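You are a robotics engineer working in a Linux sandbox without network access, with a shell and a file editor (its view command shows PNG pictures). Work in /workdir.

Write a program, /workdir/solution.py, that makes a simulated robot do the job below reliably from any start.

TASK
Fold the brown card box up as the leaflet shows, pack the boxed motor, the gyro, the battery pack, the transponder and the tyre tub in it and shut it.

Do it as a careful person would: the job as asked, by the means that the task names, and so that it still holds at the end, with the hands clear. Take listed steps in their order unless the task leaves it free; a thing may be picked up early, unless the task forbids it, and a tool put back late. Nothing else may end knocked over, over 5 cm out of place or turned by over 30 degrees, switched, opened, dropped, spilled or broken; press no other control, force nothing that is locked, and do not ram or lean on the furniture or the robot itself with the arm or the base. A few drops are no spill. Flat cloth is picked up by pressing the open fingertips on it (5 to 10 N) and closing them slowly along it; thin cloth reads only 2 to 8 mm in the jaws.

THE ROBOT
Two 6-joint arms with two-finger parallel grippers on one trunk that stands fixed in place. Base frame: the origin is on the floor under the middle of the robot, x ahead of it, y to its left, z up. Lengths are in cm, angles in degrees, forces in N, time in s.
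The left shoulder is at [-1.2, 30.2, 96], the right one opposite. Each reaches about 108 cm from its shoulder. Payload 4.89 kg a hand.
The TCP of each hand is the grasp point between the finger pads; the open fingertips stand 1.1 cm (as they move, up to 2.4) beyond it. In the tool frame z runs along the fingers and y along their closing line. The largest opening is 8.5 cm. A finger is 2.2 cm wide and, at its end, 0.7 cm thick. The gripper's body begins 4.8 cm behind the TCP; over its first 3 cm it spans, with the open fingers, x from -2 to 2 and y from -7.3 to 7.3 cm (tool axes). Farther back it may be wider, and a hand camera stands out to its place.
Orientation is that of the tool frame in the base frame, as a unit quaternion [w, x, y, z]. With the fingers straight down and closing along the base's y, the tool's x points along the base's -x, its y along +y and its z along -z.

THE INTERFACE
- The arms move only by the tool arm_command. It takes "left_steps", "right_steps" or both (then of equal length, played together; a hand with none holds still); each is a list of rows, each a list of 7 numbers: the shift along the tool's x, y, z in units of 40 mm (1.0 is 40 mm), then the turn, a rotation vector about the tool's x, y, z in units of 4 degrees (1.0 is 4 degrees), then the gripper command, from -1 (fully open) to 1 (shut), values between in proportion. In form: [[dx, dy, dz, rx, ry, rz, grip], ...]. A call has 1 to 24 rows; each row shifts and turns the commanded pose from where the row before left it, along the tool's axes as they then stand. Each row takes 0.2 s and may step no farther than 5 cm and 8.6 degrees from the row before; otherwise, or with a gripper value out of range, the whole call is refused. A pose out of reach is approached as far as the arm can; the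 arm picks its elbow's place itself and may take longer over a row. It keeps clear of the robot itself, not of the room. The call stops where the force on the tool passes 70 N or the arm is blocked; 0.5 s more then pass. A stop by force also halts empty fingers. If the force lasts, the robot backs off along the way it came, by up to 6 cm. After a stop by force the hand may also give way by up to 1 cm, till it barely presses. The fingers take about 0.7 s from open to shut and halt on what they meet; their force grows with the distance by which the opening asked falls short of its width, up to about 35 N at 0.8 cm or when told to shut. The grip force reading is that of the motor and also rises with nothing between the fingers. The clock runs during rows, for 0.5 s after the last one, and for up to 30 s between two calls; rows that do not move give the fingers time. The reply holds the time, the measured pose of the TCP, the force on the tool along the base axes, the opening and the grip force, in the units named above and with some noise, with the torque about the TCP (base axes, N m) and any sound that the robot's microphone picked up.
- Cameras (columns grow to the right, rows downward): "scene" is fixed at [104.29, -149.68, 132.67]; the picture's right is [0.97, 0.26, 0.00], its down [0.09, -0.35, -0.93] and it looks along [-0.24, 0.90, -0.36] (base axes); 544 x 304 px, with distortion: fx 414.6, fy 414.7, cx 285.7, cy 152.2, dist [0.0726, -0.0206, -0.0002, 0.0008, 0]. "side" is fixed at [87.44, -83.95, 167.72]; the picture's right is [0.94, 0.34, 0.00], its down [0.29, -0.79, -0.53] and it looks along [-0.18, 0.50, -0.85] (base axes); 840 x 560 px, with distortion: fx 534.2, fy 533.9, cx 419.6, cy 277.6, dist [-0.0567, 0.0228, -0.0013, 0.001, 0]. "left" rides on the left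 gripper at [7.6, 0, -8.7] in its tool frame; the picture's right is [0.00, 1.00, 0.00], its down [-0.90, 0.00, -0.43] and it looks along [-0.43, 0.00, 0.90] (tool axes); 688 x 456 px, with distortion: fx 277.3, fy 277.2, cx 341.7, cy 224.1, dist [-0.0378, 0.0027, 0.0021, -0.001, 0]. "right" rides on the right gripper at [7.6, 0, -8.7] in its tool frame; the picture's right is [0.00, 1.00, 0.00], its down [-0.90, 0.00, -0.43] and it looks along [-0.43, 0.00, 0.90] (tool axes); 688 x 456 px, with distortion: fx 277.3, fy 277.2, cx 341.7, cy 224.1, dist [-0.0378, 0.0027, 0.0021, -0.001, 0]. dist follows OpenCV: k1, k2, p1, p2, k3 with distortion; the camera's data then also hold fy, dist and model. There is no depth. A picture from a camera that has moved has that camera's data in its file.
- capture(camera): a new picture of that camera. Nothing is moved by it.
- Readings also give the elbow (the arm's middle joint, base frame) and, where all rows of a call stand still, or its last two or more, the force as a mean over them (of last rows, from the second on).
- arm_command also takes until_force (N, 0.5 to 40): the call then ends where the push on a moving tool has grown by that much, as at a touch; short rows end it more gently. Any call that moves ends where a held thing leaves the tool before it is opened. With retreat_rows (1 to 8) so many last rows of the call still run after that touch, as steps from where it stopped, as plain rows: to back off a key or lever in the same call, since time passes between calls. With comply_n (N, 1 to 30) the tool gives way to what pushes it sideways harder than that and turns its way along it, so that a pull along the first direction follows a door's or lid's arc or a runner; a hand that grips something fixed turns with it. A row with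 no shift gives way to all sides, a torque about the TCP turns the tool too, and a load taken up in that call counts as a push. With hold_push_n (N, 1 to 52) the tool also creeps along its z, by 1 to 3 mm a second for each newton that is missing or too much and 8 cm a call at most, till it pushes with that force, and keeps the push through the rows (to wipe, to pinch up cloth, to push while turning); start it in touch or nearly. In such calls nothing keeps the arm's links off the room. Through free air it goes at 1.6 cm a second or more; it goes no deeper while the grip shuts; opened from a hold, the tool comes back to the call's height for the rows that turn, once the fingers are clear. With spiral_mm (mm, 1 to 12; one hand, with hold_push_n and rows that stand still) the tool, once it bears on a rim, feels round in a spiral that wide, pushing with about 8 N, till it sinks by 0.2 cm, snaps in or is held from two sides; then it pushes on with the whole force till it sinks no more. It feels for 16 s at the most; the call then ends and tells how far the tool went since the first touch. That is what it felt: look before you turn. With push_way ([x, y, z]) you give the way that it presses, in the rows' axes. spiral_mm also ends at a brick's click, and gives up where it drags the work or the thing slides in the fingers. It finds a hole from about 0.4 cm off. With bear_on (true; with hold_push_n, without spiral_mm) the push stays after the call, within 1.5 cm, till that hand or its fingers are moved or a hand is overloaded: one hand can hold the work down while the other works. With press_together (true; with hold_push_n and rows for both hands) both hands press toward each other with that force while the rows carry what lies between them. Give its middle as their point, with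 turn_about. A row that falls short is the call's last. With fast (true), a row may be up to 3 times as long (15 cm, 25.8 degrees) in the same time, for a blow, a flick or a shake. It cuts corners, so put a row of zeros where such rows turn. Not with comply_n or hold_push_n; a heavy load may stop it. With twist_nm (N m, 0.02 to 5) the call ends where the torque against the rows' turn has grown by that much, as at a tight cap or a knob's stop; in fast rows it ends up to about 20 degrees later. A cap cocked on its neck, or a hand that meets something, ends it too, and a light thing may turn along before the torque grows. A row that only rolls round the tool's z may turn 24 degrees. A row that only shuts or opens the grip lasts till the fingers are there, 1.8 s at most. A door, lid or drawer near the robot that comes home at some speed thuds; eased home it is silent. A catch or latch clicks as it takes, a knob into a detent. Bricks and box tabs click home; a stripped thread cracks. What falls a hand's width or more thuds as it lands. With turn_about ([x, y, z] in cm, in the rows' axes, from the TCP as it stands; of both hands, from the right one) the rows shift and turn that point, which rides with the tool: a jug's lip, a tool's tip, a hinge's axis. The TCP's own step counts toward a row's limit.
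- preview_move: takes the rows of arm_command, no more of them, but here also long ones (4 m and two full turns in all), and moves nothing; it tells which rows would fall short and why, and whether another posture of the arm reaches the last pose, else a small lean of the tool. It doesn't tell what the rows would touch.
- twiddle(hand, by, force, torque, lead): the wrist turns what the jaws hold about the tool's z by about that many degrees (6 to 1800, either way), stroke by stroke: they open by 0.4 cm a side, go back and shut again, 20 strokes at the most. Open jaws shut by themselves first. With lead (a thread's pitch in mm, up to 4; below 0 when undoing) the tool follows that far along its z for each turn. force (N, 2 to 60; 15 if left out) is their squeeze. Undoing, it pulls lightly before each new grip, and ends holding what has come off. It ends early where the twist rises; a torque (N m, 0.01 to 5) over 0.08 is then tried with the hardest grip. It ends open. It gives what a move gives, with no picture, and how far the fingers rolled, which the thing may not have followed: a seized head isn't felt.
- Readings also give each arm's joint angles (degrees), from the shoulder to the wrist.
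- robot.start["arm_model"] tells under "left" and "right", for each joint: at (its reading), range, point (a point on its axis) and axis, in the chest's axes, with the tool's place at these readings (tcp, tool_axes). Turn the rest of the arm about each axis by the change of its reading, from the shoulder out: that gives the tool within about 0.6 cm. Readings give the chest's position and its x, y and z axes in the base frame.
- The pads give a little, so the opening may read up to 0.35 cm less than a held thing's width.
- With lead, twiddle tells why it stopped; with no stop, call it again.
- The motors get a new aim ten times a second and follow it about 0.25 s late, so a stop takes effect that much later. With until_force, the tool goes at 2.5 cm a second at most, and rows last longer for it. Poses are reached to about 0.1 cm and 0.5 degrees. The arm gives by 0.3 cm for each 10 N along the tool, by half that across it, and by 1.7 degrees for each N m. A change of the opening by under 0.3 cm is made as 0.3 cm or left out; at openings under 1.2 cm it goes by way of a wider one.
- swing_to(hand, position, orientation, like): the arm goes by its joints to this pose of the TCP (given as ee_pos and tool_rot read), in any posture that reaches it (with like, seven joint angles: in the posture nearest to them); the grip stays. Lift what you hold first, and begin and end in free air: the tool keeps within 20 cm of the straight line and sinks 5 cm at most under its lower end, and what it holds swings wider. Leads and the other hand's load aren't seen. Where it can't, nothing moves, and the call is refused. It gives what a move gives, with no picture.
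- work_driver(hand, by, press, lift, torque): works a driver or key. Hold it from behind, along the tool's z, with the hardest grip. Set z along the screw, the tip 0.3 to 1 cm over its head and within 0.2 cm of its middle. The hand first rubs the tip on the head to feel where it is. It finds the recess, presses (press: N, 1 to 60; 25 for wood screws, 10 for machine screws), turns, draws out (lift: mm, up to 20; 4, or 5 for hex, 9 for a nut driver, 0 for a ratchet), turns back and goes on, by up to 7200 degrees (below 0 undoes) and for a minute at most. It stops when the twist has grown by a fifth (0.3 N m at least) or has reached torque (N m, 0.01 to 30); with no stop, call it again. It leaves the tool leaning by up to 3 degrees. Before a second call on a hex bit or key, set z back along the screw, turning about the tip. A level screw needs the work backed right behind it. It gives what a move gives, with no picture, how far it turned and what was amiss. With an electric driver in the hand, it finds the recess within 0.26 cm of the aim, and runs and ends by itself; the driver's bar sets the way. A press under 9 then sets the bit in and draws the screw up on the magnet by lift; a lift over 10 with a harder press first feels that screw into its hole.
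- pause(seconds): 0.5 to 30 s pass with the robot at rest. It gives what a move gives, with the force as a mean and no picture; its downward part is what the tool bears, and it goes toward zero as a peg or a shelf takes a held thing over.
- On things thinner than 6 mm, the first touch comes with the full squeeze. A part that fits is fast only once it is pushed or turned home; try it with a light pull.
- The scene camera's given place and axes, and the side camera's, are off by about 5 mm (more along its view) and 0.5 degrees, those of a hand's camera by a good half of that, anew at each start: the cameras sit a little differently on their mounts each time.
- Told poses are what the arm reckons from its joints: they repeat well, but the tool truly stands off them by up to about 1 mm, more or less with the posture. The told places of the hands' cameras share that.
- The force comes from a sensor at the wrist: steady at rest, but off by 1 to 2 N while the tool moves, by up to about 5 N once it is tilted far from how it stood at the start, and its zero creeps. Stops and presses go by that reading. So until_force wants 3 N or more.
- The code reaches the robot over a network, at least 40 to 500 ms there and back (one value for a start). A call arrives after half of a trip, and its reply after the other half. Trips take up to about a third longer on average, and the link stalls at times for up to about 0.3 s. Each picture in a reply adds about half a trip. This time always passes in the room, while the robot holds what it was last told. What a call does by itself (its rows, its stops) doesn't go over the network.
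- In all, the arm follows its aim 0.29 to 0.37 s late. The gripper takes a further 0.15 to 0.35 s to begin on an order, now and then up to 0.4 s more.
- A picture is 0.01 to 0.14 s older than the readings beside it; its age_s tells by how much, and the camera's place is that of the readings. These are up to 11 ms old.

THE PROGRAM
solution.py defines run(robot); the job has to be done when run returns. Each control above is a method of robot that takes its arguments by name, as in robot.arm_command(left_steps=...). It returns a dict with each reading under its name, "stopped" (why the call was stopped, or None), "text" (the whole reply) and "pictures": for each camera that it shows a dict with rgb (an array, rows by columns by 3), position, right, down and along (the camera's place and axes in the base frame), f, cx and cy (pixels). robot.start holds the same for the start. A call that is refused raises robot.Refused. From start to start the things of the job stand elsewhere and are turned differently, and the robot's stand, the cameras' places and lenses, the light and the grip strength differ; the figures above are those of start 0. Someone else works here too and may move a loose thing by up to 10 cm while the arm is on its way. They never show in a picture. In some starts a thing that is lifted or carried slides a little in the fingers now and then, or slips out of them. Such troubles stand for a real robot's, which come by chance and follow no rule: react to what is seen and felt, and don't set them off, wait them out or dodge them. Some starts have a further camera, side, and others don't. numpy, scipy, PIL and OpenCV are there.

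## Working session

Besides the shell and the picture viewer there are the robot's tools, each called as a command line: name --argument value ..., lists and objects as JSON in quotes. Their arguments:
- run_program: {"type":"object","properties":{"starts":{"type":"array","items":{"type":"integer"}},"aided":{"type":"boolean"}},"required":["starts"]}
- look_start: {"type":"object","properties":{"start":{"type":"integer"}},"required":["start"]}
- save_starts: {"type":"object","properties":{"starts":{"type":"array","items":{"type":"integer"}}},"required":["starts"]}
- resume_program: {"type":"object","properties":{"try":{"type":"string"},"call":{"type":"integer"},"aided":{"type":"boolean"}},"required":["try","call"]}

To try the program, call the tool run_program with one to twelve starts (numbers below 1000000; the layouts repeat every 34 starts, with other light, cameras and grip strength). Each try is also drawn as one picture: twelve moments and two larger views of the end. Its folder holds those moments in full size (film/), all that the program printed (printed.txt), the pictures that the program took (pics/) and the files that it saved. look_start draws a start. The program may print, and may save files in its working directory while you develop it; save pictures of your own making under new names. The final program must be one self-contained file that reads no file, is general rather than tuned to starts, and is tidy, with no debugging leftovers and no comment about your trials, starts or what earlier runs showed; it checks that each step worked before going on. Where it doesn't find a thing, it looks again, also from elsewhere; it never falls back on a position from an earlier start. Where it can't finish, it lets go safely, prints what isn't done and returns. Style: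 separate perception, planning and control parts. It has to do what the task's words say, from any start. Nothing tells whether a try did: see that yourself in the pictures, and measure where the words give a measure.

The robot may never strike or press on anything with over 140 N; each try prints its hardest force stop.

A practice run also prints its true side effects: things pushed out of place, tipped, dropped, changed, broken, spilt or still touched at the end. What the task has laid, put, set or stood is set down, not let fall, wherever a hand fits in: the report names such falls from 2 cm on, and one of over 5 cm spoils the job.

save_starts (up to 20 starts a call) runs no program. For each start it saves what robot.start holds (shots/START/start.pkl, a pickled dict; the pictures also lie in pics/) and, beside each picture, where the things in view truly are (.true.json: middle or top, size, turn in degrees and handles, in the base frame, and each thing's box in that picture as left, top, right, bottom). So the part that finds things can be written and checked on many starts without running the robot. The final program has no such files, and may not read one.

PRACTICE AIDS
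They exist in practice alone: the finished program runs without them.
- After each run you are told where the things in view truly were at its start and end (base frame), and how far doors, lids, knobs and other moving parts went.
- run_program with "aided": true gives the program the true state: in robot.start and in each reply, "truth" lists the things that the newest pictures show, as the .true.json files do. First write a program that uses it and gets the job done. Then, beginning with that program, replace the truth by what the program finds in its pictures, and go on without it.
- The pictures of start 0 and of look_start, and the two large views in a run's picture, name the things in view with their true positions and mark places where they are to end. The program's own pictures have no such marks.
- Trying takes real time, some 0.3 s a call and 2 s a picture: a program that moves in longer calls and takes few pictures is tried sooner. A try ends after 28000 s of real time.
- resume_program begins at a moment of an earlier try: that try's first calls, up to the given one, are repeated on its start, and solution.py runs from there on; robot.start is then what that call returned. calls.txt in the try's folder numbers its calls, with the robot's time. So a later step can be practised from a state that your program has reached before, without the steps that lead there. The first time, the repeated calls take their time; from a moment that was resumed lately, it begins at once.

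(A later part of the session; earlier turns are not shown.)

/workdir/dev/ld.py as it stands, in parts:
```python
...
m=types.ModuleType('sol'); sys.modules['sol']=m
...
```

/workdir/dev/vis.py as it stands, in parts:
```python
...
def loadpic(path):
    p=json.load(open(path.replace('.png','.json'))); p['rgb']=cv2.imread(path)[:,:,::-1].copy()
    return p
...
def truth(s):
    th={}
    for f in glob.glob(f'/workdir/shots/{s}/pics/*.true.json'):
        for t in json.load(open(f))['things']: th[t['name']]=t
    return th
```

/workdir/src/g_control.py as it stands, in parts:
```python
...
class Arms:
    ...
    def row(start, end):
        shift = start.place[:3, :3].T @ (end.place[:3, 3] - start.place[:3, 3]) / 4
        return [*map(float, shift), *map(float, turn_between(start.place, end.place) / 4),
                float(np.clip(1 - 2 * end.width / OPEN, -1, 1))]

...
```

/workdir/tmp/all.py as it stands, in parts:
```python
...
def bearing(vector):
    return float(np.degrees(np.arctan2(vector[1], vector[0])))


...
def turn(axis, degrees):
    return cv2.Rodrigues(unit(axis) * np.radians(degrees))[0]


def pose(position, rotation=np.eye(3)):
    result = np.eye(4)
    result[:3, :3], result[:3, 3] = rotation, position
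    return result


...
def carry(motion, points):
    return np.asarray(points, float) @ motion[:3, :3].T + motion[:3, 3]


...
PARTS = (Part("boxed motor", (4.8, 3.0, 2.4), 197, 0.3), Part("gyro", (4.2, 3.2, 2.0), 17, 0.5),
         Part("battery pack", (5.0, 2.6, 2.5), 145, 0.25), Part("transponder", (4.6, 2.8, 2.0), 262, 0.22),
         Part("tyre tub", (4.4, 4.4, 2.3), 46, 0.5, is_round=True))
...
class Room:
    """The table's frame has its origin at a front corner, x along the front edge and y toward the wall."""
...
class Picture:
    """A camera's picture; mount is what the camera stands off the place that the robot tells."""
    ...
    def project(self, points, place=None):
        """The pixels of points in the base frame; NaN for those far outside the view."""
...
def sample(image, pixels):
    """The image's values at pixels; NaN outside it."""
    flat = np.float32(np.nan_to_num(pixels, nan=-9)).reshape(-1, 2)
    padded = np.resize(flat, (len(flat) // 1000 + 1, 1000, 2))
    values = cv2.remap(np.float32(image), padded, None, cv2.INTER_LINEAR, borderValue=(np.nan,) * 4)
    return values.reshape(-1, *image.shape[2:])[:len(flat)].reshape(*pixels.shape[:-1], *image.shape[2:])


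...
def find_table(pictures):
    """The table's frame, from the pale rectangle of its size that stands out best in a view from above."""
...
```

```bash
cd /workdir; cat src/g_control.py dev/dbg.py dev/e7.py dev/e8.py dev/ld.py dev/fake.py dev/vis.py
```

```text
# ======================================================================================
# Control
# ======================================================================================

HOLD_FORCE = 30.0
STIFFNESS = 22.0


class Arms:
    """Moves the arms along waypoints and keeps track of what they were told."""

    def __init__(self, robot):
        self.robot = robot
        self.readings = dict(robot.start)
        self.aim = {hand: Waypoint(self.place(hand), min(OPEN, self.width(hand))) for hand in HANDS}

    def place(self, hand):
        w, x, y, z = self.readings[f"{hand}_tool_rot"]
        return pose(self.readings[f"{hand}_ee_pos"], Rotation.from_quat([x, y, z, w]).as_matrix())

    def width(self, hand):
        return self.readings[f"{hand}_width"]

    def force(self, hand):
        return np.array(self.readings[f"{hand}_force"], float)

    def balls(self, hand):
        angles = self.readings[f"{hand}_joint angles"]
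        return arm_balls(hand, np.array([[*angles[:2], *angles[3:]]], float), self.aim[hand].width)

    def look(self, camera):
        reply = self.robot.capture(camera=camera)
        self.readings.update(reply)
        return reply["pictures"][camera]

    @staticmethod
    def row(start, end):
        shift = start.place[:3, :3].T @ (end.place[:3, 3] - start.place[:3, 3]) / 4
        return [*map(float, shift), *map(float, turn_between(start.place, end.place) / 4),
                float(np.clip(1 - 2 * end.width / OPEN, -1, 1))]

    def follow(self, hand, path, step=4.5, angle=8.0, wait=0, until=None):
        """Follows the path and waits so many rows; with until, returns whether it ended at a touch."""
        ahead = refined([self.aim[hand], *path], step, angle)[1:] + [path[-1]] * wait
        options = {"until_force": until} if until else {}
        while ahead:
            part, ahead = [self.aim[hand], *ahead[:24]], ahead[24:]
            reply = self.robot.arm_command(
                **{f"{hand}_steps": [self.row(start, end) for start, end in zip(part, part[1:])]}, **options)
            self.readings.update(reply)
            self.aim[hand] = part[-1]
            stopped = reply["stopped"] or ("out of reach" if "out of reach" in reply["text"] else "")
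            if not stopped:
                continue
            row = re.search(r"row (\d+)", stopped)
            last = min(int(row.group(1)), len(part) - 1) if row else len(part) - 1
            self.aim[hand] = Waypoint(self.place(hand), part[last].width)
            self.take_up_aim(other(hand))
            if "left the tool" in stopped:
                ahead = refined([self.aim[hand], part[last]], step, angle)[1:] + part[last + 1:] + ahead
            elif until:
                return True
            else:
                raise Trouble(f"the {hand} arm was stopped: {stopped}")
        return False

    def follow_both(self, paths):
        """Both hands follow their paths in step, a row for each waypoint."""
        steps = {f"{hand}_steps": [self.row(start, end) for start, end in zip([self.aim[hand], *path], path)]
                 for hand, path in paths.items()}
        reply = self.robot.arm_command(**steps)
        self.readings.update(reply)
        for hand, path in paths.items():
            self.aim[hand] = Waypoint(self.place(hand), path[-1].width) if reply["stopped"] else path[-1]
        if reply["stopped"]:
            raise Trouble(f"the arms were stopped: {reply['stopped']}")

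    def take_up_aim(self, hand):
        """A stop makes both hands forget their aims; this gives the bystander its aim and its push back."""
        aim, self.aim[hand] = self.aim[hand], Waypoint(self.place(hand), self.aim[hand].width)
        if gap(aim.place, self.place(hand))[0] > 0.25:
            self.follow(hand, [aim], step=0.6, wait=1)

    def settle(self, hand):
        """In free air: takes out what the hand stands off its aim, and returns the force that it reads."""
        aim = self.aim[hand]
        self.aim[hand] = Waypoint(self.place(hand), aim.width)
        self.follow(hand, [aim], wait=2)
        return self.force(hand)

    def grip(self, hand, width, wait=3):
        self.follow(hand, [Waypoint(self.aim[hand].place, width)], wait=wait)

    def press(self, hand, way, force, unloaded, most=1.8):
        """Moves the aim along way till the hand pushes with this force."""
        moved = 0.0
        for _ in range(5):
            missing = force + np.dot(self.force(hand) - unloaded, way)
            if abs(missing) < 0.08 * force + 1:
                return True
            further = min(missing / STIFFNESS, most - moved)
            moved += further
            self.follow(hand, [self.aim[hand].shifted(further * way)], step=0.3, wait=3)
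        return False


class Hands:
    """Brings the hands to their work without touching anything on the way."""

    def __init__(self, arms, room):
        self.arms, self.room = arms, room
        self.hold = None

    def try_travel(self, hand, goal, blocks):
        path = plan_travel(self.room, hand, self.arms.aim[hand], goal, blocks, self.arms.balls(other(hand)))
        if path:
            self.arms.follow(hand, path)
        return path is not None

    def make_way(self, hand, work, blocks):
        """Takes a hand that is not needed out of the space that the other will work in, if it can."""
        if self.hold and self.hold[0] == hand:
            self.let_go()
        return any(self.try_travel(hand, place, blocks) for place in rest_places(self.room, hand, self.arms.aim[hand], work))

    def reach(self, hand, path, blocks, keep_free=None):
        """Brings the hand to the start of a path, with the other arm out of the way; returns whether it could."""
        if self.hold and self.hold[0] == hand:
            self.let_go()
        work = sweep_of(self.room, hand, path).balls
        if keep_free:
            work = joined(work, keep_free)
        if ball_clearance(self.arms.balls(other(hand)), work).min() < ENOUGH_ROOM:
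            if not self.make_way(other(hand), work, blocks):
                return False
        if self.try_travel(hand, path[0], blocks):
            return True
        way = [self.arms.aim[hand], *(plan_travel(self.room, hand, self.arms.aim[hand], path[0], blocks) or [])]
        return (len(way) > 1 and self.make_way(other(hand), joined(work, balls_at(hand, way)), blocks)
                and self.try_travel(hand, path[0], blocks))

    def go_to_view(self, target, distance, blocks, hands=HANDS, wide=None, unlike=()):
        """Takes a camera to where it sees the target, from another side than the unlike views; returns its hand."""
        self.let_go()
        choices = []
        for hand in hands:
            bystander = self.arms.balls(other(hand))
            for cost, view in view_places(self.room, hand, self.arms.aim[hand], target, distance, blocks, wide, unlike)[:4]:
                choices.append((cost + (ball_clearance(bystander, sight_balls(view, target))[0] < ENOUGH_ROOM), hand, view))
        for _, hand, view in sorted(choices, key=lambda choice: choice[0]):
            if self.reach(hand, [view], blocks, sight_balls(view, target)):
                return hand
        return None

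    def let_go(self):
        if self.hold:
            hand, point = self.hold
            self.arms.follow(hand, [point.shifted(0.5 * Z)], step=0.5)
            self.arms.follow(hand, [point.shifted(HOLD_APPROACH * Z)], step=2.5)
            self.hold = None

    def take_hold(self, hand, point):
        self.arms.follow(hand, [point.shifted(0.8 * Z)], step=2.5, wait=2)
        unloaded = self.arms.settle(hand)
        self.hold = (hand, point)
        self.arms.follow(hand, [point.shifted(-0.9 * Z)], step=0.4, wait=3)
        if not self.arms.press(hand, -Z, HOLD_FORCE, unloaded):
            raise Trouble("the holding hand does not bear on the card")

    def prepare(self, box, paths, spots, blocks, about):
        """Holds the card down and brings the other hand to the start of one of the paths."""
        placed = [[point.moved(box.place) for point in path] for path in paths]
        placed += [[point.rolled() for point in path] for path in placed]
        on_spots = self.hold and not isinstance(spots, tuple) and np.linalg.norm(
            carry(np.linalg.inv(box.place) @ self.hold[1].place, tip_length(0) * Z)[:2] - spots, axis=1).min() < 1.5
        work, point = plan_held_work(self.room, box, placed, spots, blocks, self.hold if on_spots else None)
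        holder = other(work.hand)
        if not (self.hold and point is self.hold[1]):
            self.let_go()
            self.reach(holder, [point.shifted(HOLD_APPROACH * Z), point], about)
            self.take_hold(holder, point)
        if not self.try_travel(work.hand, work.path[0], about):
            raise Trouble(f"no free way for the {work.hand} arm")
        index = next(number for number, path in enumerate(placed) if path is work.path)
        return work.hand, index % len(paths), index >= len(paths)


np.set_printoptions(precision=2, suppress=True, linewidth=200)
TRUTH={}
def note(arms):
    for t in arms.readings.get('truth') or []: TRUTH[t['name']]=t
def angles(arms):
    return {t['name'].replace('brown card box ',''):round(t['now']) for t in arms.readings.get('truth') or [] if 'now' in t}
def snap(arms,cam='side',tag=''):
    arms.look(cam); note(arms); b=TRUTH['brown card box']
    print('  >>',tag,angles(arms),b['centre'],b['yaw'],b['tilt'])
def st(arms,box,h,tag=''):
    M=np.linalg.inv(box.place)@arms.place(h); E=box.place[:3,:3].T@(arms.place(h)[:3,3]-arms.aim[h].place[:3,3])
    print(f"{tag} {h} tip{M[:3,3]+M[:3,2]*tip_length(min(8.5,arms.width(h)))} err{E} F{(box.place[:3,:3].T@arms.force(h)).round(1)} w{arms.width(h)}")
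def room45(d=0,lu=70):
    T=pose(heading(45)*(14.5+d)+74*Z,turn(Z,-45))
    return Room(T,T@pose([lu,35.7,0]))
FLOOR=[(x,y) for x in(-5,0,5) for y in(-3.5,0,3.5)]
LID=[(x,y) for x in(-4,0,4) for y in(16,19,22)]
def placer(box,rolled):
    return lambda path:[(p.rolled() if rolled else p).moved(box.place) for p in path]
def blocks_of(box,states): return sum((box.folded(f).blocks(without=('floor','lid','back')) for f in states),[])
def edge_fold(hands,box,cr,name,to,spots,press=9.0,stroke2=None,states=None,watch=(),marks=(),wide=.8,z0=-.04,lift_to=52.):
    arms=hands.arms
    top=cr.pad((cr.length+wide,FREE_HEIGHT)); low=cr.pad((cr.length+wide,0.7))
    push=stroke2 or cr.push_over(to or 50)
    path=[top,low,*cr.lift(),*push,push[-1].shifted(6*Z)]
    hand,_,rolled=hands.prepare(box,[path],spots,blocks_of(box,states or [{name:a} for a in(0,90,to)]),box.blocks())
    st(arms,box,other(hand),name+' hold'); P=placer(box,rolled); out=box.place[:3,:3]@cr.outward
    arms.follow(hand,P([low]),step=2.5,wait=2); f0=arms.settle(hand)
    arms.follow(hand,P([cr.pad((cr.length+0.5,z0))]),step=.3,wait=3); fz=(arms.force(hand)-f0)[2]
    arms.follow(hand,P([cr.pad((cr.length-0.1,z0+max(0,fz-2)/30))]),step=.15,wait=3)
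    ok=arms.press(hand,-out,press,f0,most=1.0); st(arms,box,hand,f'edge {ok} fz{fz:.1f}')
    f=np.dot(arms.force(hand)-f0,out)
    e=np.dot(arms.aim[hand].place[:3,3]-P([cr.pad((cr.length,0))])[0].place[:3,3],out)+f/24; print('edge off',round(e,2))
    S=lambda path:[p.shifted(e*out) for p in P(path)]
    lift=S(cr.lift(0.5,lift_to)); lift[1]=S([cr.pad(cr.face(6,cr.length-press/24))])[0]
    arms.follow(hand,lift[1:9],step=.3,wait=2); st(arms,box,hand,'lift')
    arms.follow(hand,lift[9:],step=1); push=S(push)
    sn(arms,box,*watch,cam=hand)
    if not to: arms.follow(hand,[lift[-1].shifted(2*out),lift[-1].shifted(3*out+8*Z)],step=2); return
    n=len(push)-6
    staged(arms,box,hand,push,(*marks,n),watch,step=.6)
    arms.follow(hand,push[n:]+[push[-1].shifted(6*Z)],step=1.2)
    sn(arms,box,*watch,cam=hand)
    return hand
def true_box(arms,folds={},cam='side'):
    arms.look(cam); note(arms); b=TRUTH['brown card box']; c=np.array(b['centre'],float); c[2]=74; yaw=b['yaw']; ds=[]
    for t in arms.readings['truth']:
        loc={'back wall':(0,7.4),'left side':(-9.65,0),'right side':(9.65,0),'front wall':(0,-7.4)}.get(t['name'][15:])
        if loc: ds.append(np.clip(wrapped(bearing(np.array(t['pivot'])-c)-bearing(loc)-yaw),-.5,.5))
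    if ds: yaw+=np.mean(ds)
    print('  box',c,round(yaw,1),{k:v for k,v in angles(arms).items() if abs(v)>1})
    return Box(pose(c,turn(Z,yaw)),dict(folds))
def drag(hands,box,goal,force,step,at=(0,2),hand='right'):
    arms=hands.arms
    p=fingertip_at(np.array([*at,CARD]),-Z,X,OPEN)
    opts=[sweep_of(hands.room,hand,[q.moved(box.place).shifted(8*Z),q.moved(box.place),q.moved(goal)]) for q in(p,p.rolled())]
    w=max((o for o in opts if o),key=lambda o:o.room); a,b,c=w.path
    hands.travel(hand,a,box.blocks())
    arms.follow(hand,[b.shifted(.6*Z)],step=2.5,wait=2); f0=arms.settle(hand)
    arms.follow(hand,[b.shifted(-.2*Z)],step=.3,wait=3); arms.press(hand,-Z,force,f0); st(arms,box,hand,'drag')
    c=c.shifted((arms.aim[hand].place[2,3]-c.place[2,3])*Z)
    arms.follow(hand,[c],step=step,wait=2); st(arms,box,hand,'drag')
    arms.follow(hand,[c.shifted(8*Z)],step=2.5)
def sn(arms,box,*names,cam='side'):
    arms.look(cam); note(arms); a=angles(arms)
    for c in ('side','scene','left','right'):
        if c!=cam and any(n not in a for n in names[:2]): arms.look(c); note(arms); a.update(angles(arms))
    b=TRUTH['brown card box']
    print('     >>',[a.get(n) for n in names],'shift',carry(np.linalg.inv(box.place),b['centre']),round(b['yaw']-bearing(box.place[:3,0]),1),b['tilt'])
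def ear_fold(hands,box,side,end,marks=()):
    arms=hands.arms; n=f'{side} {end} ear'; path=ear_stroke(side,end)
    hand,_,rolled=hands.prepare(box,[path],FLOOR,blocks_of(box,[{side:88,n:a} for a in(0,90,130,163)]),box.blocks())
    path=placer(box,rolled)(path)
    arms.follow(hand,path[1:2],step=2.5); i=2
    for j in (*marks,19):
        arms.follow(hand,path[i:j],step=.5,angle=3,wait=3); i=j; st(arms,box,hand,f'{n} {j}'); sn(arms,box,side+' side',n,cam=hand)
    arms.follow(hand,path[19:],step=1.5,angle=6); sn(arms,box,side+' side',n,cam=hand)
def resume_hold(hands,hand):
    arms=hands.arms; arms.aim[hand].width=0.; hands.hold=(hand,arms.aim[hand]); arms.aim[hand]=arms.aim[hand].shifted(-1.5*Z)
FW=['front wall','wall top','inner wall','left side','right side','left front ear','right front ear']
def staged(arms,box,hand,path,marks,watch,cam='side',**kw):
    i=0
    for j in marks:
        arms.follow(hand,path[i:j],wait=3,**kw); i=j; st(arms,box,hand,j)
        sn(arms,box,*watch,cam=cam)
def spy(robot):
    orig=robot.arm_command
    def f(**k):
        r=orig(**k)
        for l in r['text'].split('\n'):
            if not re.match(r'(left|right)[_ ](ee_pos|tool_rot|mean|force|torque|width|grasp|joint|elbow)|chest|clock|hardest|stops so',l) and len(l)>3: print('TXT',l[:130])
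        return r
    robot.arm_command=f
LW=['back wall','lid','lid flap','left lid wing','right lid wing']
BUILT={'left':90,'right':90,'front':90,'top':90,'inner':90,**{f'{s} {e} ear':90 for s in SIDES for e in ENDS}}
def closing(hands,box):
    arms=hands.arms; L=25
    p=FRONT_CREASE.shut_fingers((.1,5.5),L)
    cand=([q.moved(box.place) for q in(p,p.rolled())],np.array([0,1.])); path=lower_lid_stroke()
    A,_,ra=hands.prepare(box,[path],cand,[],box.blocks()); B=other(A); st(arms,box,B,'hold')
    rb=gap(p.moved(box.place).place,hands.hold[1].place)[1]>90; PA,PB=placer(box,ra),placer(box,rb)
    staged(arms,box,A,PA(path),(10,16),LW,step=.8,angle=4)
    arms.follow(B,PB([p.shifted(.6*Z)]),step=.5); hands.hold=None
    arms.follow(B,PB([p.shifted(1*Z-5*Y),on_flap(66,42,3.3,L,off=.7).shifted(-3*Y)]),step=1.5); sn(arms,box,*LW)
    staged(arms,box,A,PA([astride_lid(l) for l in(60,67)]),(2,),LW,step=.5,angle=3)
    tuck=[on_flap(66,42,3.3,L,off=.7)]+[on_flap(66,f,r,L) for f,r in zip((52,64,74,84,94,103),np.linspace(3.3,2.8,6))]
    print('clear',ball_clearance(sweep_of(hands.room,B,PB(tuck)).balls,arms.balls(A)).min())
    staged(arms,box,B,PB(tuck),(4,7),LW,step=.4); st(arms,box,A)
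    for part in (np.linspace(0,.5,6),np.r_[np.linspace(.6,1,5),1,1]):
        arms.follow_both({A:PA([astride_lid(67+12*s) for s in part]),B:PB([on_flap(66+11*s,103-3*s,2.8-.7*s,L) for s in part])})
        st(arms,box,B); sn(arms,box,*LW)
    b=on_flap(77,100,2.1,L); part=np.r_[np.linspace(.1,1,10),1,1]
    arms.follow_both({A:PA([astride_lid(79+6*s) for s in part]),B:PB([b.shifted(-2*s*s*Y) for s in part])}); sn(arms,box,*LW)
    arms.follow(B,[arms.aim[B].shifted(box.place[:3,:3]@(-3*Y+3*Z))],step=1.5)
    staged(arms,box,A,PA([astride_lid(l) for l in(88,94)]+[astride_lid(92).shifted(z*Z+.6*Y) for z in(.6,6)]),(2,4),LW,step=.4,angle=2)
    arms.robot.pause(seconds=30); sn(arms,box,*LW)
def run(robot):
    spy(robot)
    arms=Arms(robot); room=room45(); hands=Hands(arms,room); note(arms)
    box=true_box(arms,{**BUILT,'flap':52,'left wing':92,'right wing':92,'back':38,'lid':8})
    closing(hands,box)
def run(robot):
    arms=Arms(robot)
    P=[Picture(c,p) for c,p in robot.start['pictures'].items() if c!='side']
    table=find_table(P); room=Room(table,table@pose((50,32,0))); hands=Hands(arms,room)
    tr={t['name']:t for t in robot.start['truth']}
    low=[block(table,(0,0,0),(100,50,8))]
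    def look(target,dist,wide=None):
        h=hands.go_to_view(target,dist,low,wide=wide); print(h)
        if h: arms.look(h)
    for x in(25,72): look(carry(table,(x,22,0)),52,table[:3,0])
    for n in('gyro','battery pack','boxed motor','transponder','tyre tub'):
        if n in tr: look(np.array(tr[n]['centre']),28)
import sys,types,pickle,time,glob,json,os
os.environ.setdefault('OMP_NUM_THREADS','1')
sys.path.insert(0,'/workdir/dev')
import numpy as np, cv2
from vis import truth,loadpic
m=types.ModuleType('sol'); sys.modules['sol']=m
exec(compile('\n\n'.join(open(f).read() for f in sorted(glob.glob('/workdir/src/*.py'))),'/workdir/tmp/all.py','exec'),m.__dict__)
open('/workdir/tmp/all.py','w').write('\n\n'.join(open(f).read() for f in sorted(glob.glob('/workdir/src/*.py'))))
from sol import *
np.set_printoptions(precision=2,suppress=True,linewidth=200)
def startpics(s,side=False):
    d=pickle.load(open(f'/workdir/shots/{s}/start.pkl','rb'))
    return [Picture(c,p) for c,p in d['pictures'].items() if side or c!='side']
import sys,pickle,time,numpy as np
from scipy.spatial.transform import Rotation as Rot
def load(path='/workdir/solution.py'):
    import types
    m=types.ModuleType('sol'); sys.modules['sol']=m; exec(compile(open(path).read(),path,'exec'),m.__dict__); return m
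class Fake:
    class Refused(Exception): pass
    def __init__(s,m,start):
        s.m=m; s.start=pickle.load(open(f'/workdir/shots/{start}/start.pkl','rb')); s.t=0; s.calls=0
        s.T={h:m.pose(s.start[h+'_ee_pos'],Rot.from_quat(np.roll(s.start[h+'_tool_rot'],-1)).as_matrix()) for h in m.HANDS}
        s.w={h:8.5 for h in m.HANDS}; s.start['truth']=s.truth=[dict(name='brown card box',centre=0,yaw=0,tilt=0)]
    def rep(s,stopped=None):
        r=dict(stopped=stopped,text='',clock=s.t,truth=s.truth)
        for h,T in s.T.items():
            q=s.m.joints_for(h,[T],slack=12)[0]; assert not np.isnan(q).any(),(h,T)
            tip=T[2,3]+T[2,2]*s.m.tip_length(s.w[h])
            r.update({h+'_ee_pos':T[:3,3].copy(),h+'_tool_rot':np.roll(Rot.from_matrix(T[:3,:3]).as_quat(),1),h+'_width':s.w[h],
              h+'_force':[0,0,max(0,74.7-tip)*24 if s.w[h]<.1 else 0],h+'_joint angles':[*q[:2],0,*q[2:]],h+'_grasp_force':0})
        return r
    def arm_command(s,left_steps=None,right_steps=None,until_force=None,**kw):
        s.calls+=1
        for h,rows in(('left',left_steps),('right',right_steps)):
            if not rows: continue
            assert len(rows)<=24
            for r in rows:
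                r=np.array(r); assert np.linalg.norm(r[:3])*4<=5 and np.linalg.norm(r[3:6])*4<=8.6,r
                s.T[h]=s.T[h]@s.m.pose(r[:3]*4,Rot.from_rotvec(np.radians(r[3:6]*4)).as_matrix()); s.w[h]=(1-r[6])*4.25
            n=len(rows)
        s.t+=.2*n+.8
        return s.rep('touch' if until_force else None)
    def capture(s,camera): return dict(text='',pictures={camera:None},truth=s.truth)
if __name__=='__main__':
    m=load(); f=Fake(m,int(sys.argv[1])); t=time.time(); m.run(f); print('sim',f.t,'calls',f.calls,'cpu',time.time()-t)
import numpy as np, cv2, json, pickle, glob
def loadpic(path):
    p=json.load(open(path.replace('.png','.json'))); p['rgb']=cv2.imread(path)[:,:,::-1].copy()
    return p
def KR(p):
    K=np.array([[p['f'],0,p['cx']],[0,p.get('fy',p['f']),p['cy']],[0,0,1.]])
    R=np.array([p['right'],p['down'],p['along']],float)
    return K,R,np.array(p['position'],float),np.array(p.get('dist',[0]*5),float)
def proj(p,P):
    K,R,c,d=KR(p); Q=(np.asarray(P,float).reshape(-1,3)-c)@R.T
    z=np.maximum(Q[:,2],1e-3); x=Q[:,0]/z; y=Q[:,1]/z; r2=x*x+y*y
    k=1+d[0]*r2+d[1]*r2*r2
    xd=x*k+2*d[2]*x*y+d[3]*(r2+2*x*x); yd=y*k+d[2]*(r2+2*y*y)+2*d[3]*x*y
    uv=np.c_[K[0,0]*xd+K[0,2],K[1,1]*yd+K[1,2]]; uv[(r2>3)|(Q[:,2]<1)]=-1e4
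    return uv
def back(p,uv,z):
    K,R,c,d=KR(p); n=cv2.undistortPoints(np.asarray(uv,float).reshape(-1,1,2),K,d).reshape(-1,2)
    r=np.c_[n,np.ones(len(n))]@R
    return c+r*((z-c[2])/r[:,2])[:,None]
def ortho(p,o,ex,ey,xr,yr,s,z):
    xs=np.arange(xr[0],xr[1],1/s); ys=np.arange(yr[1],yr[0],-1/s)
    X,Y=np.meshgrid(xs,ys)
    P=np.array([o[0],o[1],z])+X.reshape(-1,1)*np.array([ex[0],ex[1],0])+Y.reshape(-1,1)*np.array([ey[0],ey[1],0])
    uv=proj(p,P).reshape(*X.shape,2).astype(np.float32)
    return cv2.remap(p['rgb'],uv[...,0],uv[...,1],cv2.INTER_CUBIC)
def truth(s):
    th={}
    for f in glob.glob(f'/workdir/shots/{s}/pics/*.true.json'):
        for t in json.load(open(f))['things']: th[t['name']]=t
    return th
```

```bash
cd /workdir; ls runs/039_start3 runs/039_start3/pics; cat runs/039_start20/calls.txt | tail -8 | cut -c1-400; cat runs/039_start20/printed.txt | tail -20; cat tmp/t3.py tmp/t6.py tmp/t7.py; cat dev/layouts.py
```

```text
runs/039_start3:
calls.txt
film
film.png
pics
printed.txt
solution.py

runs/039_start3/pics:
000_left.json
000_left.png
000_right.json
000_right.png
000_scene.json
000_scene.png
000_side.json
000_side.png
003_left.json
003_left.png
007_right.json
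007_right.png
009_right.json
009_right.png
012_right.json
012_right.png
014_right.json
014_right.png
017_left.json
017_left.png
020_left.json
020_left.png
7 16.2 s capture
8 18.6 s arm_command
9 18.8 s capture
10 20.9 s arm_command
11 21.1 s capture
12 24.0 s arm_command
13 24.2 s capture
14 26.3 s arm_command
  File "<frozen runpy>", line 88, in _run_code
  File "solution.py", line 1356, in run
    if n in tr: look(np.array(tr[n]['centre']),28)
                ~~~~^^^^^^^^^^^^^^^^^^^^^^^^^^^^^^
  File "solution.py", line 1352, in look
    h=hands.go_to_view(target,dist,low,wide=wide); print(h)
  File "solution.py", line 1306, in go_to_view
    if self.reach(hand, [view], blocks, sight_balls(view, target)):
       ~~~~~~~~~~^^^^^^^^^^^^^^^^^^^^^^^^^^^^^^^^^^^^^^^^^^^^^^^^^
  File "solution.py", line 1291, in reach
    if self.try_travel(hand, path[0], blocks):
       ~~~~~~~~~~~~~~~^^^^^^^^^^^^^^^^^^^^^^^
  File "solution.py", line 1272, in try_travel
    self.arms.follow(hand, path)
    ~~~~~~~~~~~~~~~~^^^^^^^^^^^^
  File "solution.py", line 1219, in follow
    raise Trouble(f"the {hand} arm was stopped: {stopped}")
<run_path>.Trouble: the left arm was stopped: out of reach
exec(open('/workdir/dev/ld.py').read())
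R={}
for s in range(34):
    t=time.time(); P=startpics(s); room=find_room(P); T=room.table; R[s]=(room.table,room.leaflet)
    print(s,'yaw %.1f'%bearing(T[:3,0]),'u0,v0',(T[:3,3]@T[:3,:3])[:2],'leaf',carry(np.linalg.inv(T),room.leaflet[:3,3])[:2],'%.1f'%wrapped(bearing(room.leaflet[:3,0])-bearing(T[:3,0])),'abs',(room.leaflet[:3,3]@T[:3,:3])[:2],'%.1fs'%(time.time()-t))
pickle.dump(R,open('/workdir/tmp/rooms.pkl','wb'))
exec(open('/workdir/dev/ld.py').read())
D={1:10,3:10,9:10,16:10,23:5,26:5}
def trueroom(s):
    T=pose(74*Z,turn(Z,0 if s in(4,11,26,28) else -45))@pose([20,15+D.get(s,0),0]); return Room(T,T@pose([50,35.3,0]))
if __name__=='__main__' or 1:
 for s in range(34):
    t0=time.time(); P=startpics(s); room=trueroom(s); t=truth(s); b=t['brown card box']
    box=find_box([p for p in P if p.camera!='scene'],room,{})
    o=f"{s} box "+(f"{box.place[:2,3]-b['centre'][:2]} {wrapped(bearing(box.place[:3,0])-b['yaw']):.1f}" if box else 'None')+f' {time.time()-t0:.1f}s'
    for part in PARTS:
        o+=' |'
        for p in P:
            r=find_part(p,room,part)
            if r: o+=f" {p.camera[0]}{np.linalg.norm(r[0][:2,3]-t[part.name]['centre'][:2]):.1f}/{r[1]:.1f}"
    print(o,flush=True)
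import sys; sys.path.insert(0,'/workdir/dev')
from fake import *
from vis import truth
m=load()
for s in range(34):
    f=Fake(m,s); f.start['truth']=list(truth(s).values()); t=time.time(); print('--',s)
    try: m.run(f)
    except m.Trouble as e: print('TROUBLE',e)
    print('sim',round(f.t),'calls',f.calls,'cpu',round(time.time()-t,1))
import sys; sys.path.insert(0,'/workdir/dev')
from vis import *
ITEMS=['boxed motor','gyro','battery pack','transponder','tyre tub']
def layout(s):
    t=truth(s); lf=t['card box leaflet']; stand=-lf['yaw']; stand=45 if abs(stand-45)<10 else round(stand)
    return t,lf
if __name__=='__main__':
  for s in range(34):
    t=truth(s); lf=t.get('card box leaflet'); b=t['brown card box']
    a=np.radians(lf['yaw']); ex=np.array([np.cos(a),np.sin(a)]); ey=np.array([-ex[1],ex[0]])
    uv=lambda n:(np.array(t[n]['centre'][:2])@ex,np.array(t[n]['centre'][:2])@ey)
    fe=uv('card box leaflet')[1]-42.5
    st=pickle.load(open(f'/workdir/shots/{s}/start.pkl','rb'))
    print(s,f"yaw{lf['yaw']:.0f} edge{fe:.1f} leafu{uv('card box leaflet')[0]:.0f}",'side' if 'side' in st['pictures'] else '    ',f"blank {uv('brown card box')[0]:.0f},{uv('brown card box')[1]-fe:.0f},{(b['yaw']-lf['yaw']-90+180)%360-180:.0f} |",
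      ' '.join(f"{uv(n)[0]:.0f},{uv(n)[1]-fe:.0f}" if n in t else '?' for n in ITEMS),'| scene',np.round(st['pictures']['scene']['position']))
```

```bash
cd /workdir; python - <<'P'
import cv2,glob,numpy as np
ims=[]
for s in (3,4,15,20,25,28):
    fs=sorted(glob.glob(f'runs/039_start{s}/pics/*.png'))
    fs=[f for f in fs if not f.split('/')[-1].startswith('000')]
    print(s,[f.split('/')[-1] for f in fs])
    ims.append(np.hstack([cv2.resize(cv2.imread(f),(516,342),interpolation=cv2.INTER_AREA) for f in fs[:2]]))
cv2.imwrite('tmp/m.png',np.vstack([np.hstack(ims[i:i+2]) for i in (0,2,4)]))
P
```

```text
3 ['003_left.png', '007_right.png', '009_right.png', '012_right.png', '014_right.png', '017_left.png', '020_left.png']
4 ['002_left.png', '005_left.png', '007_left.png', '010_left.png', '016_right.png', '018_right.png']
15 ['004_left.png', '008_right.png', '010_right.png', '013_right.png', '015_right.png', '018_left.png', '020_left.png']
20 ['003_left.png', '007_right.png', '009_right.png', '012_right.png', '014_right.png', '017_left.png']
25 ['004_left.png', '008_right.png', '010_right.png', '013_right.png', '015_right.png', '017_left.png', '020_left.png']
28 ['003_left.png', '006_left.png', '010_left.png', '013_left.png', '015_left.png', '017_right.png', '023_right.png']
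```

View /workdir/tmp/m.png

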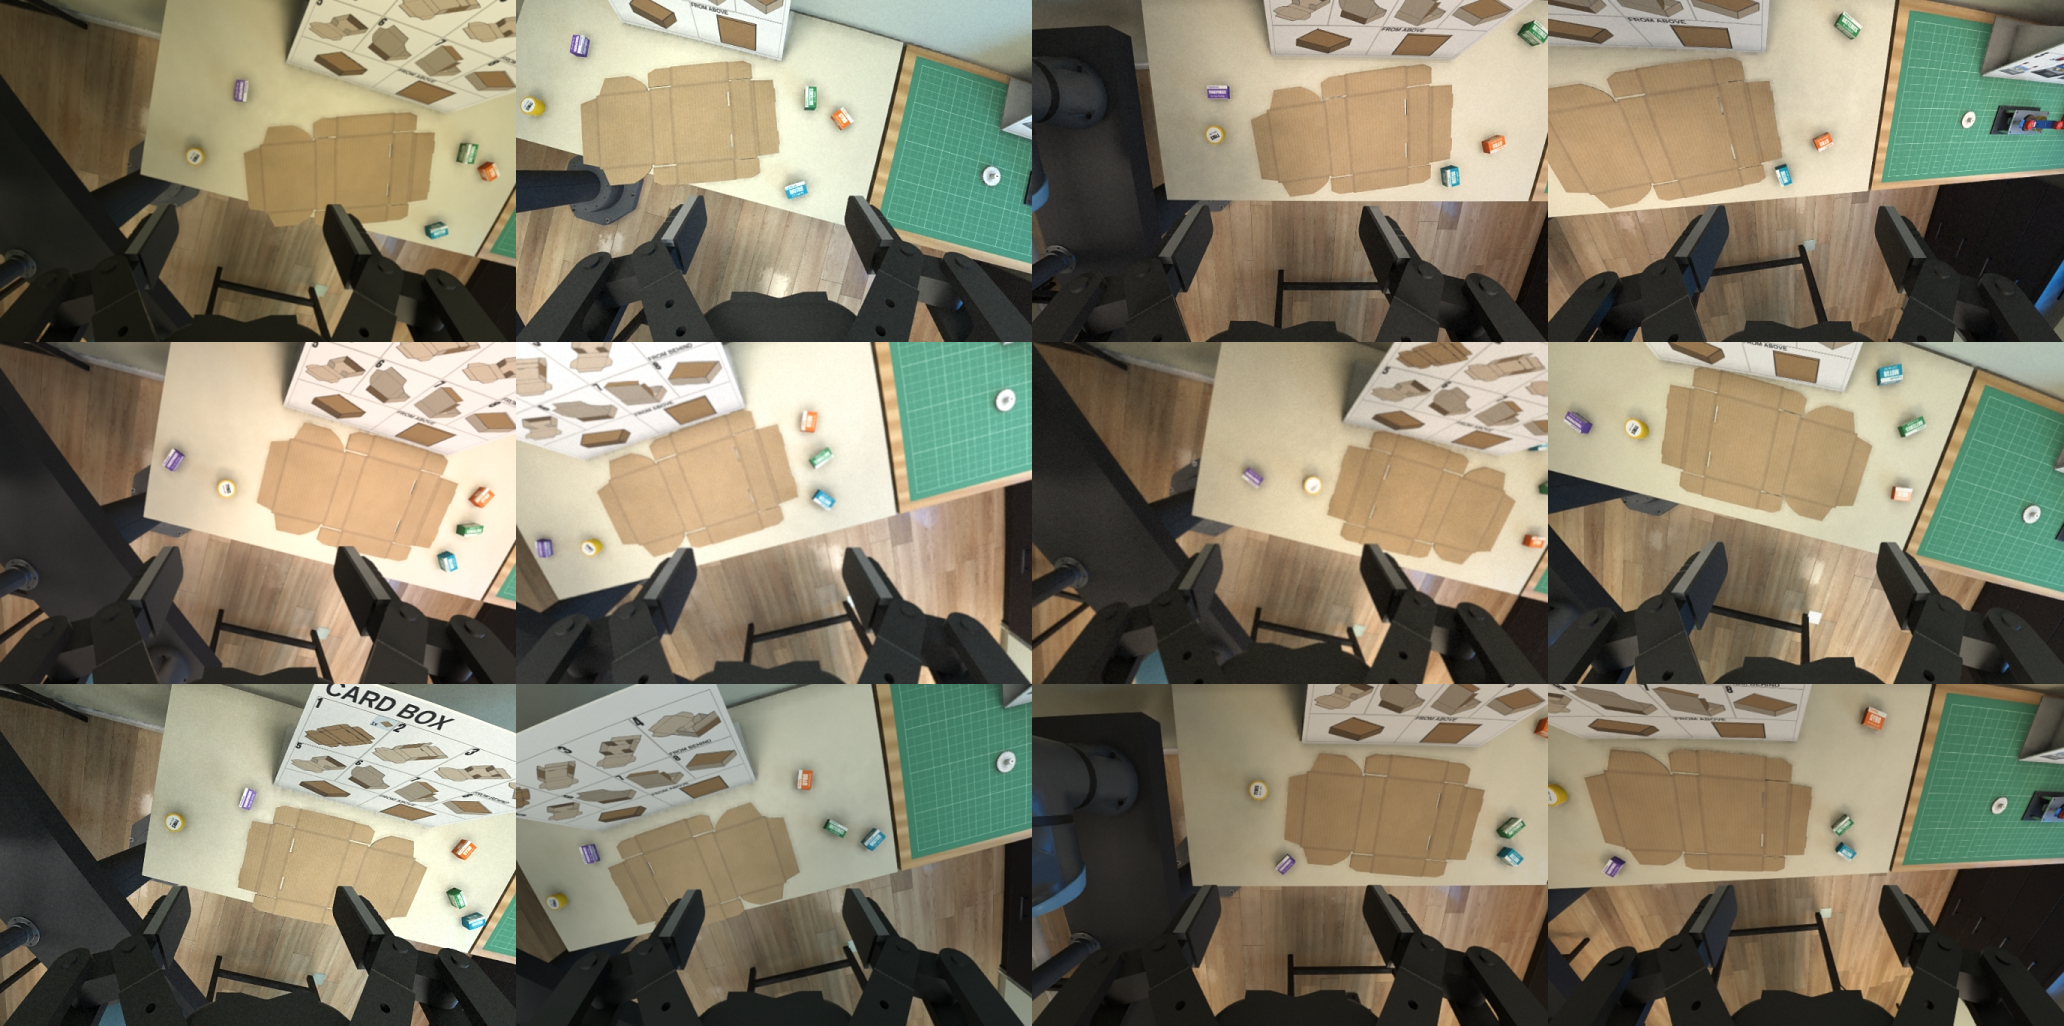

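```bash
cd /workdir; cat >> dev/ld.py <<'P'
D={1:10,3:10,9:10,16:10,23:5,26:5}
def truetable(s): s%=34; return pose(74*Z,turn(Z,0 if s in(4,11,26,28) else -45))@pose([20,15+D.get(s,0),0])
def trueleaf(s):
    l=truth(s%34)['card box leaflet']; R=turn(Z,l['yaw']); c=np.array([*l['centre'][:2],74.])
    return pose(c,R)@pose((0,-7.2,0))
def trueroom(s): return Room(truetable(s),trueleaf(s))
def runpics(run,first=1,last=9999):
    out=[]
    for f in sorted(glob.glob(f'/workdir/runs/{run}/pics/[0-9][0-9][0-9]*_*.png')):
        n,c=os.path.basename(f)[:-4].split('_')[:2]
        if first<=int(n)<=last: p=Picture(c,loadpic(f)); p.n=int(n); out.append(p)
    return out
def rel(A,B):
    M=np.linalg.inv(A)@B; return np.array([M[0,3],M[1,3],bearing(M[:3,0])])
P
cat > tmp/t8.py <<'P'
exec(open('/workdir/dev/ld.py').read())
for s in (3,4,6,10,15,18,20,25,28):
    P0=[p for p in runpics(f'039_start{s}',0,0) if p.camera!='side']; P=runpics(f'039_start{s}')[:2]
    t=time.time(); T0=find_table(P0); T1=find_table(P0+P); T2=find_table(P); T=truetable(s)
    print(s,rel(T,T0),rel(T,T1),rel(T,T2),'%.1f'%(time.time()-t),'leaf',rel(T,trueleaf(s)),truth(s)['card box leaflet'])
P
python tmp/t8.py
```

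```text
3 [ 0.28 -0.27 -0.15] [ 0.27 -0.23 -0.14] [-0.17  0.33  0.06] 0.8 leaf [50.   34.83  0.  ] {'name': 'card box leaflet', 'centre': [96.9, -2.1, 88.5], 'size': [42.0, 13.6, 29.0], 'yaw': -45.0, 'tilt': 0, 'foot_top_z': [74.0, 103.0], 'box': [200, 248, 454, 458]}
4 [ 7.96 -0.04 -0.06] [-0.01  0.09 -0.05] [-0.14  0.45 -0.32] 0.9 leaf [50.  34.8  0. ] {'name': 'card box leaflet', 'centre': [70.0, 57.0, 88.5], 'size': [42.0, 13.6, 29.0], 'yaw': 0.0, 'tilt': 0, 'foot_top_z': [74.0, 103.0], 'box': [343, 231, 477, 471]}Traceback (most recent call last):
  File "/workdir/tmp/t8.py", line 5, in <module>
    print(s,rel(T,T0),rel(T,T1),rel(T,T2),'%.1f'%(time.time()-t),'leaf',rel(T,trueleaf(s)),truth(s)['card box leaflet'])
                                                                              ~~~~~~~~^^^
  File "<string>", line 17, in trueleaf
KeyError: 'card box leaflet'
```

```bash
cd /workdir; python - <<'P'
exec(open('/workdir/dev/ld.py').read())
for s in range(34):
    t=truth(s); l=t.get('card box leaflet')
    print(s,l and (rel(truetable(s),trueleaf(s)),l['size'],l['foot_top_z']))
P
sed -i 's/    l=truth(s%34)\[.card box leaflet.\];/    l=truth(s%34).get("card box leaflet")\n    if not l: return truetable(s)@pose((50,34.8,0))\n   /' dev/ld.py; sed -i 's/,truth(s)\[.card box leaflet.\])/)/' tmp/t8.py; python tmp/t8.py
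```

```text
0 (array([49.93, 34.86,  0.  ]), [42.0, 13.6, 29.0], [74.0, 103.0])
1 None
2 (array([49.93, 34.86,  0.  ]), [42.0, 13.6, 29.0], [74.0, 103.0])
3 (array([50.  , 34.83,  0.  ]), [42.0, 13.6, 29.0], [74.0, 103.0])
4 (array([50. , 34.8,  0. ]), [42.0, 13.6, 29.0], [74.0, 103.0])
5 (array([49.93, 34.86,  0.  ]), [42.0, 13.6, 29.0], [74.0, 103.0])
6 None
7 (array([49.93, 34.86,  0.  ]), [42.0, 13.6, 29.0], [74.0, 103.0])
8 (array([49.93, 34.86,  0.  ]), [42.0, 13.6, 29.0], [74.0, 103.0])
9 (array([50.  , 34.83,  0.  ]), [42.0, 13.6, 29.0], [74.0, 103.0])
10 None
11 (array([50. , 34.8,  0. ]), [42.0, 13.6, 29.0], [74.0, 103.0])
12 None
13 None
14 (array([49.93, 34.86,  0.  ]), [42.0, 13.6, 29.0], [74.0, 103.0])
15 (array([48.36, 34.3 ,  1.  ]), [42.0, 13.6, 29.0], [74.0, 103.0])
16 (array([50.  , 34.83,  0.  ]), [42.0, 13.6, 29.0], [74.0, 103.0])
17 (array([49.93, 34.86,  0.  ]), [42.0, 13.6, 29.0], [74.0, 103.0])
18 None
19 (array([49.93, 34.86,  0.  ]), [42.0, 13.6, 29.0], [74.0, 103.0])
20 (array([51.97, 33.34,  5.  ]), [42.0, 13.6, 29.0], [74.0, 103.0])
21 (array([49.93, 34.86,  0.  ]), [42.0, 13.6, 29.0], [74.0, 103.0])
22 (array([49.79, 35.15,  0.  ]), [42.0, 13.6, 29.0], [74.0, 103.0])
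23 (array([50.  , 34.88,  0.  ]), [42.0, 13.6, 29.0], [74.0, 103.0])
24 None
25 (array([48.43, 31.26,  1.  ]), [42.0, 13.6, 29.0], [74.0, 103.0])
26 (array([50. , 34.8,  0. ]), [42.0, 13.6, 29.0], [74.0, 103.0])
27 None
28 (array([50. , 34.9,  0. ]), [42.0, 13.6, 29.0], [74.0, 103.0])
29 (array([49.93, 34.86,  0.  ]), [42.0, 13.6, 29.0], [74.0, 103.0])
30 (array([49.93, 34.86,  0.  ]), [42.0, 13.6, 29.0], [74.0, 103.0])
31 (array([49.93, 34.86,  0.  ]), [42.0, 13.6, 29.0], [74.0, 103.0])
32 (array([49.93, 34.86,  0.  ]), [42.0, 13.6, 29.0], [74.0, 103.0])
33 (array([49.93, 34.86,  0.  ]), [42.0, 13.6, 29.0], [74.0, 103.0])
3 [ 0.28 -0.27 -0.15] [ 0.27 -0.23 -0.14] [-0.17  0.33  0.06] 1.1 leaf [50.   34.83  0.  ]
4 [ 7.96 -0.04 -0.06] [-0.01  0.09 -0.05] [-0.14  0.45 -0.32] 0.8 leaf [50.  34.8  0. ]
6 [-0.03  0.07  0.13] [-0.11  0.16  0.03] [-0.28  0.32 -0.25] 0.8 leaf [50.  34.8  0. ]
10 [ 0.28  0.01 -0.03] [0.24 0.03 0.02] [-0.01  0.18 -0.01] 0.8 leaf [50.  34.8  0. ]
15 [-0.18 -0.23  0.15] [-0.07 -0.25  0.23] [-0.1   0.27 -0.09] 0.8 leaf [48.36 34.3   1.  ]
18 [ 0.15 -0.08  0.11] [0.12 0.14 0.16] [0.02 0.19 0.17] 0.8 leaf [50.  34.8  0. ]
20 [-4.47 -1.39 -0.97] [ 0.22  0.41 -0.08] [ 0.2   0.4  -0.07] 0.8 leaf [51.97 33.34  5.  ]
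25 [-0.24  5.32 -0.21] [ 0.44  0.19 -0.02] [ 0.42 -5.55 -0.12] 0.8 leaf [48.43 31.26  1.  ]
28 [ 1.09  0.48 -0.14] [ 0.34  0.49 -0.13] [ 0.33  0.53 -0.16] 0.7 leaf [50.  34.9  0. ]
```

```bash
cd /workdir; cat > tmp/t9.py <<'P'
exec(open('/workdir/dev/ld.py').read())
rows=[]
for s in (25,20,4):
    P=[p for p in runpics(f'039_start{s}',0,0) if p.camera!='side']+runpics(f'039_start{s}')[:2]; T=truetable(s)
    g=np.stack([*np.meshgrid(np.arange(-15,120,1/3),np.arange(65,-20,-1/3)),np.zeros((255,405))],-1); pts=carry(T,g)
    rows.append(np.hstack([np.nan_to_num(sample(p.rgb,p.project(pts))) for p in P]))
cv2.imwrite('/workdir/tmp/m.png',np.vstack(rows)[...,::-1])
P
python tmp/t9.py
```

```text
[ WARN:0@1.462] global loadsave.cpp:1063 imwrite_ Unsupported depth image for selected encoder is fallbacked to CV_8U.
```

View /workdir/tmp/m.png

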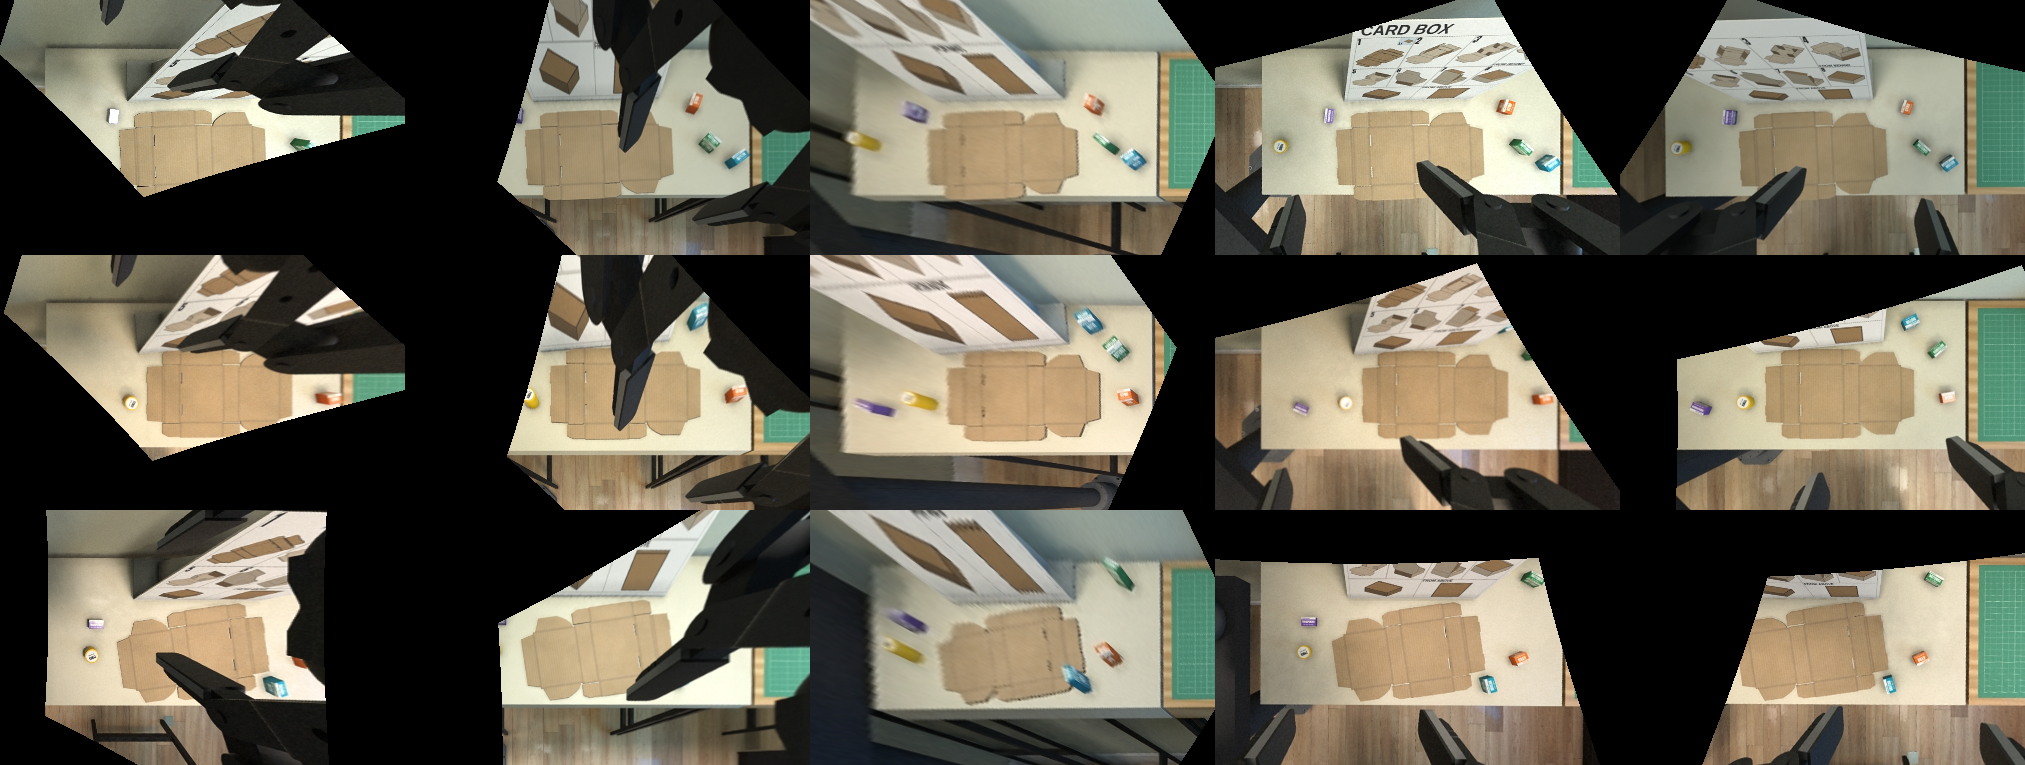

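```bash
cd /workdir; cat > tmp/t9.py <<'P'
exec(open('/workdir/dev/ld.py').read())
rows=[]
for s in (3,4,6,10,15,18,20,25,28):
    P=runpics(f'039_start{s}')[2:]; t=truth(s); row=[]
    for part in PARTS:
        c=np.array(t[part.name]['centre']) if part.name in t else np.zeros(3)
        p=min(P,key=lambda p:np.linalg.norm(p.eye-c)+np.nan_to_num(np.linalg.norm(p.project(c)-(342,170)),nan=999)/10)
        px=np.nan_to_num(p.project(c)); row.append(cv2.resize(cv2.getRectSubPix(np.uint8(p.rgb),(80,80),tuple(map(float,px))),(200,200),interpolation=cv2.INTER_CUBIC))
    rows.append(np.vstack(row))
cv2.imwrite('/workdir/tmp/m.png',np.hstack(rows)[...,::-1])
P
python tmp/t9.py
```

```text
(no output)
```

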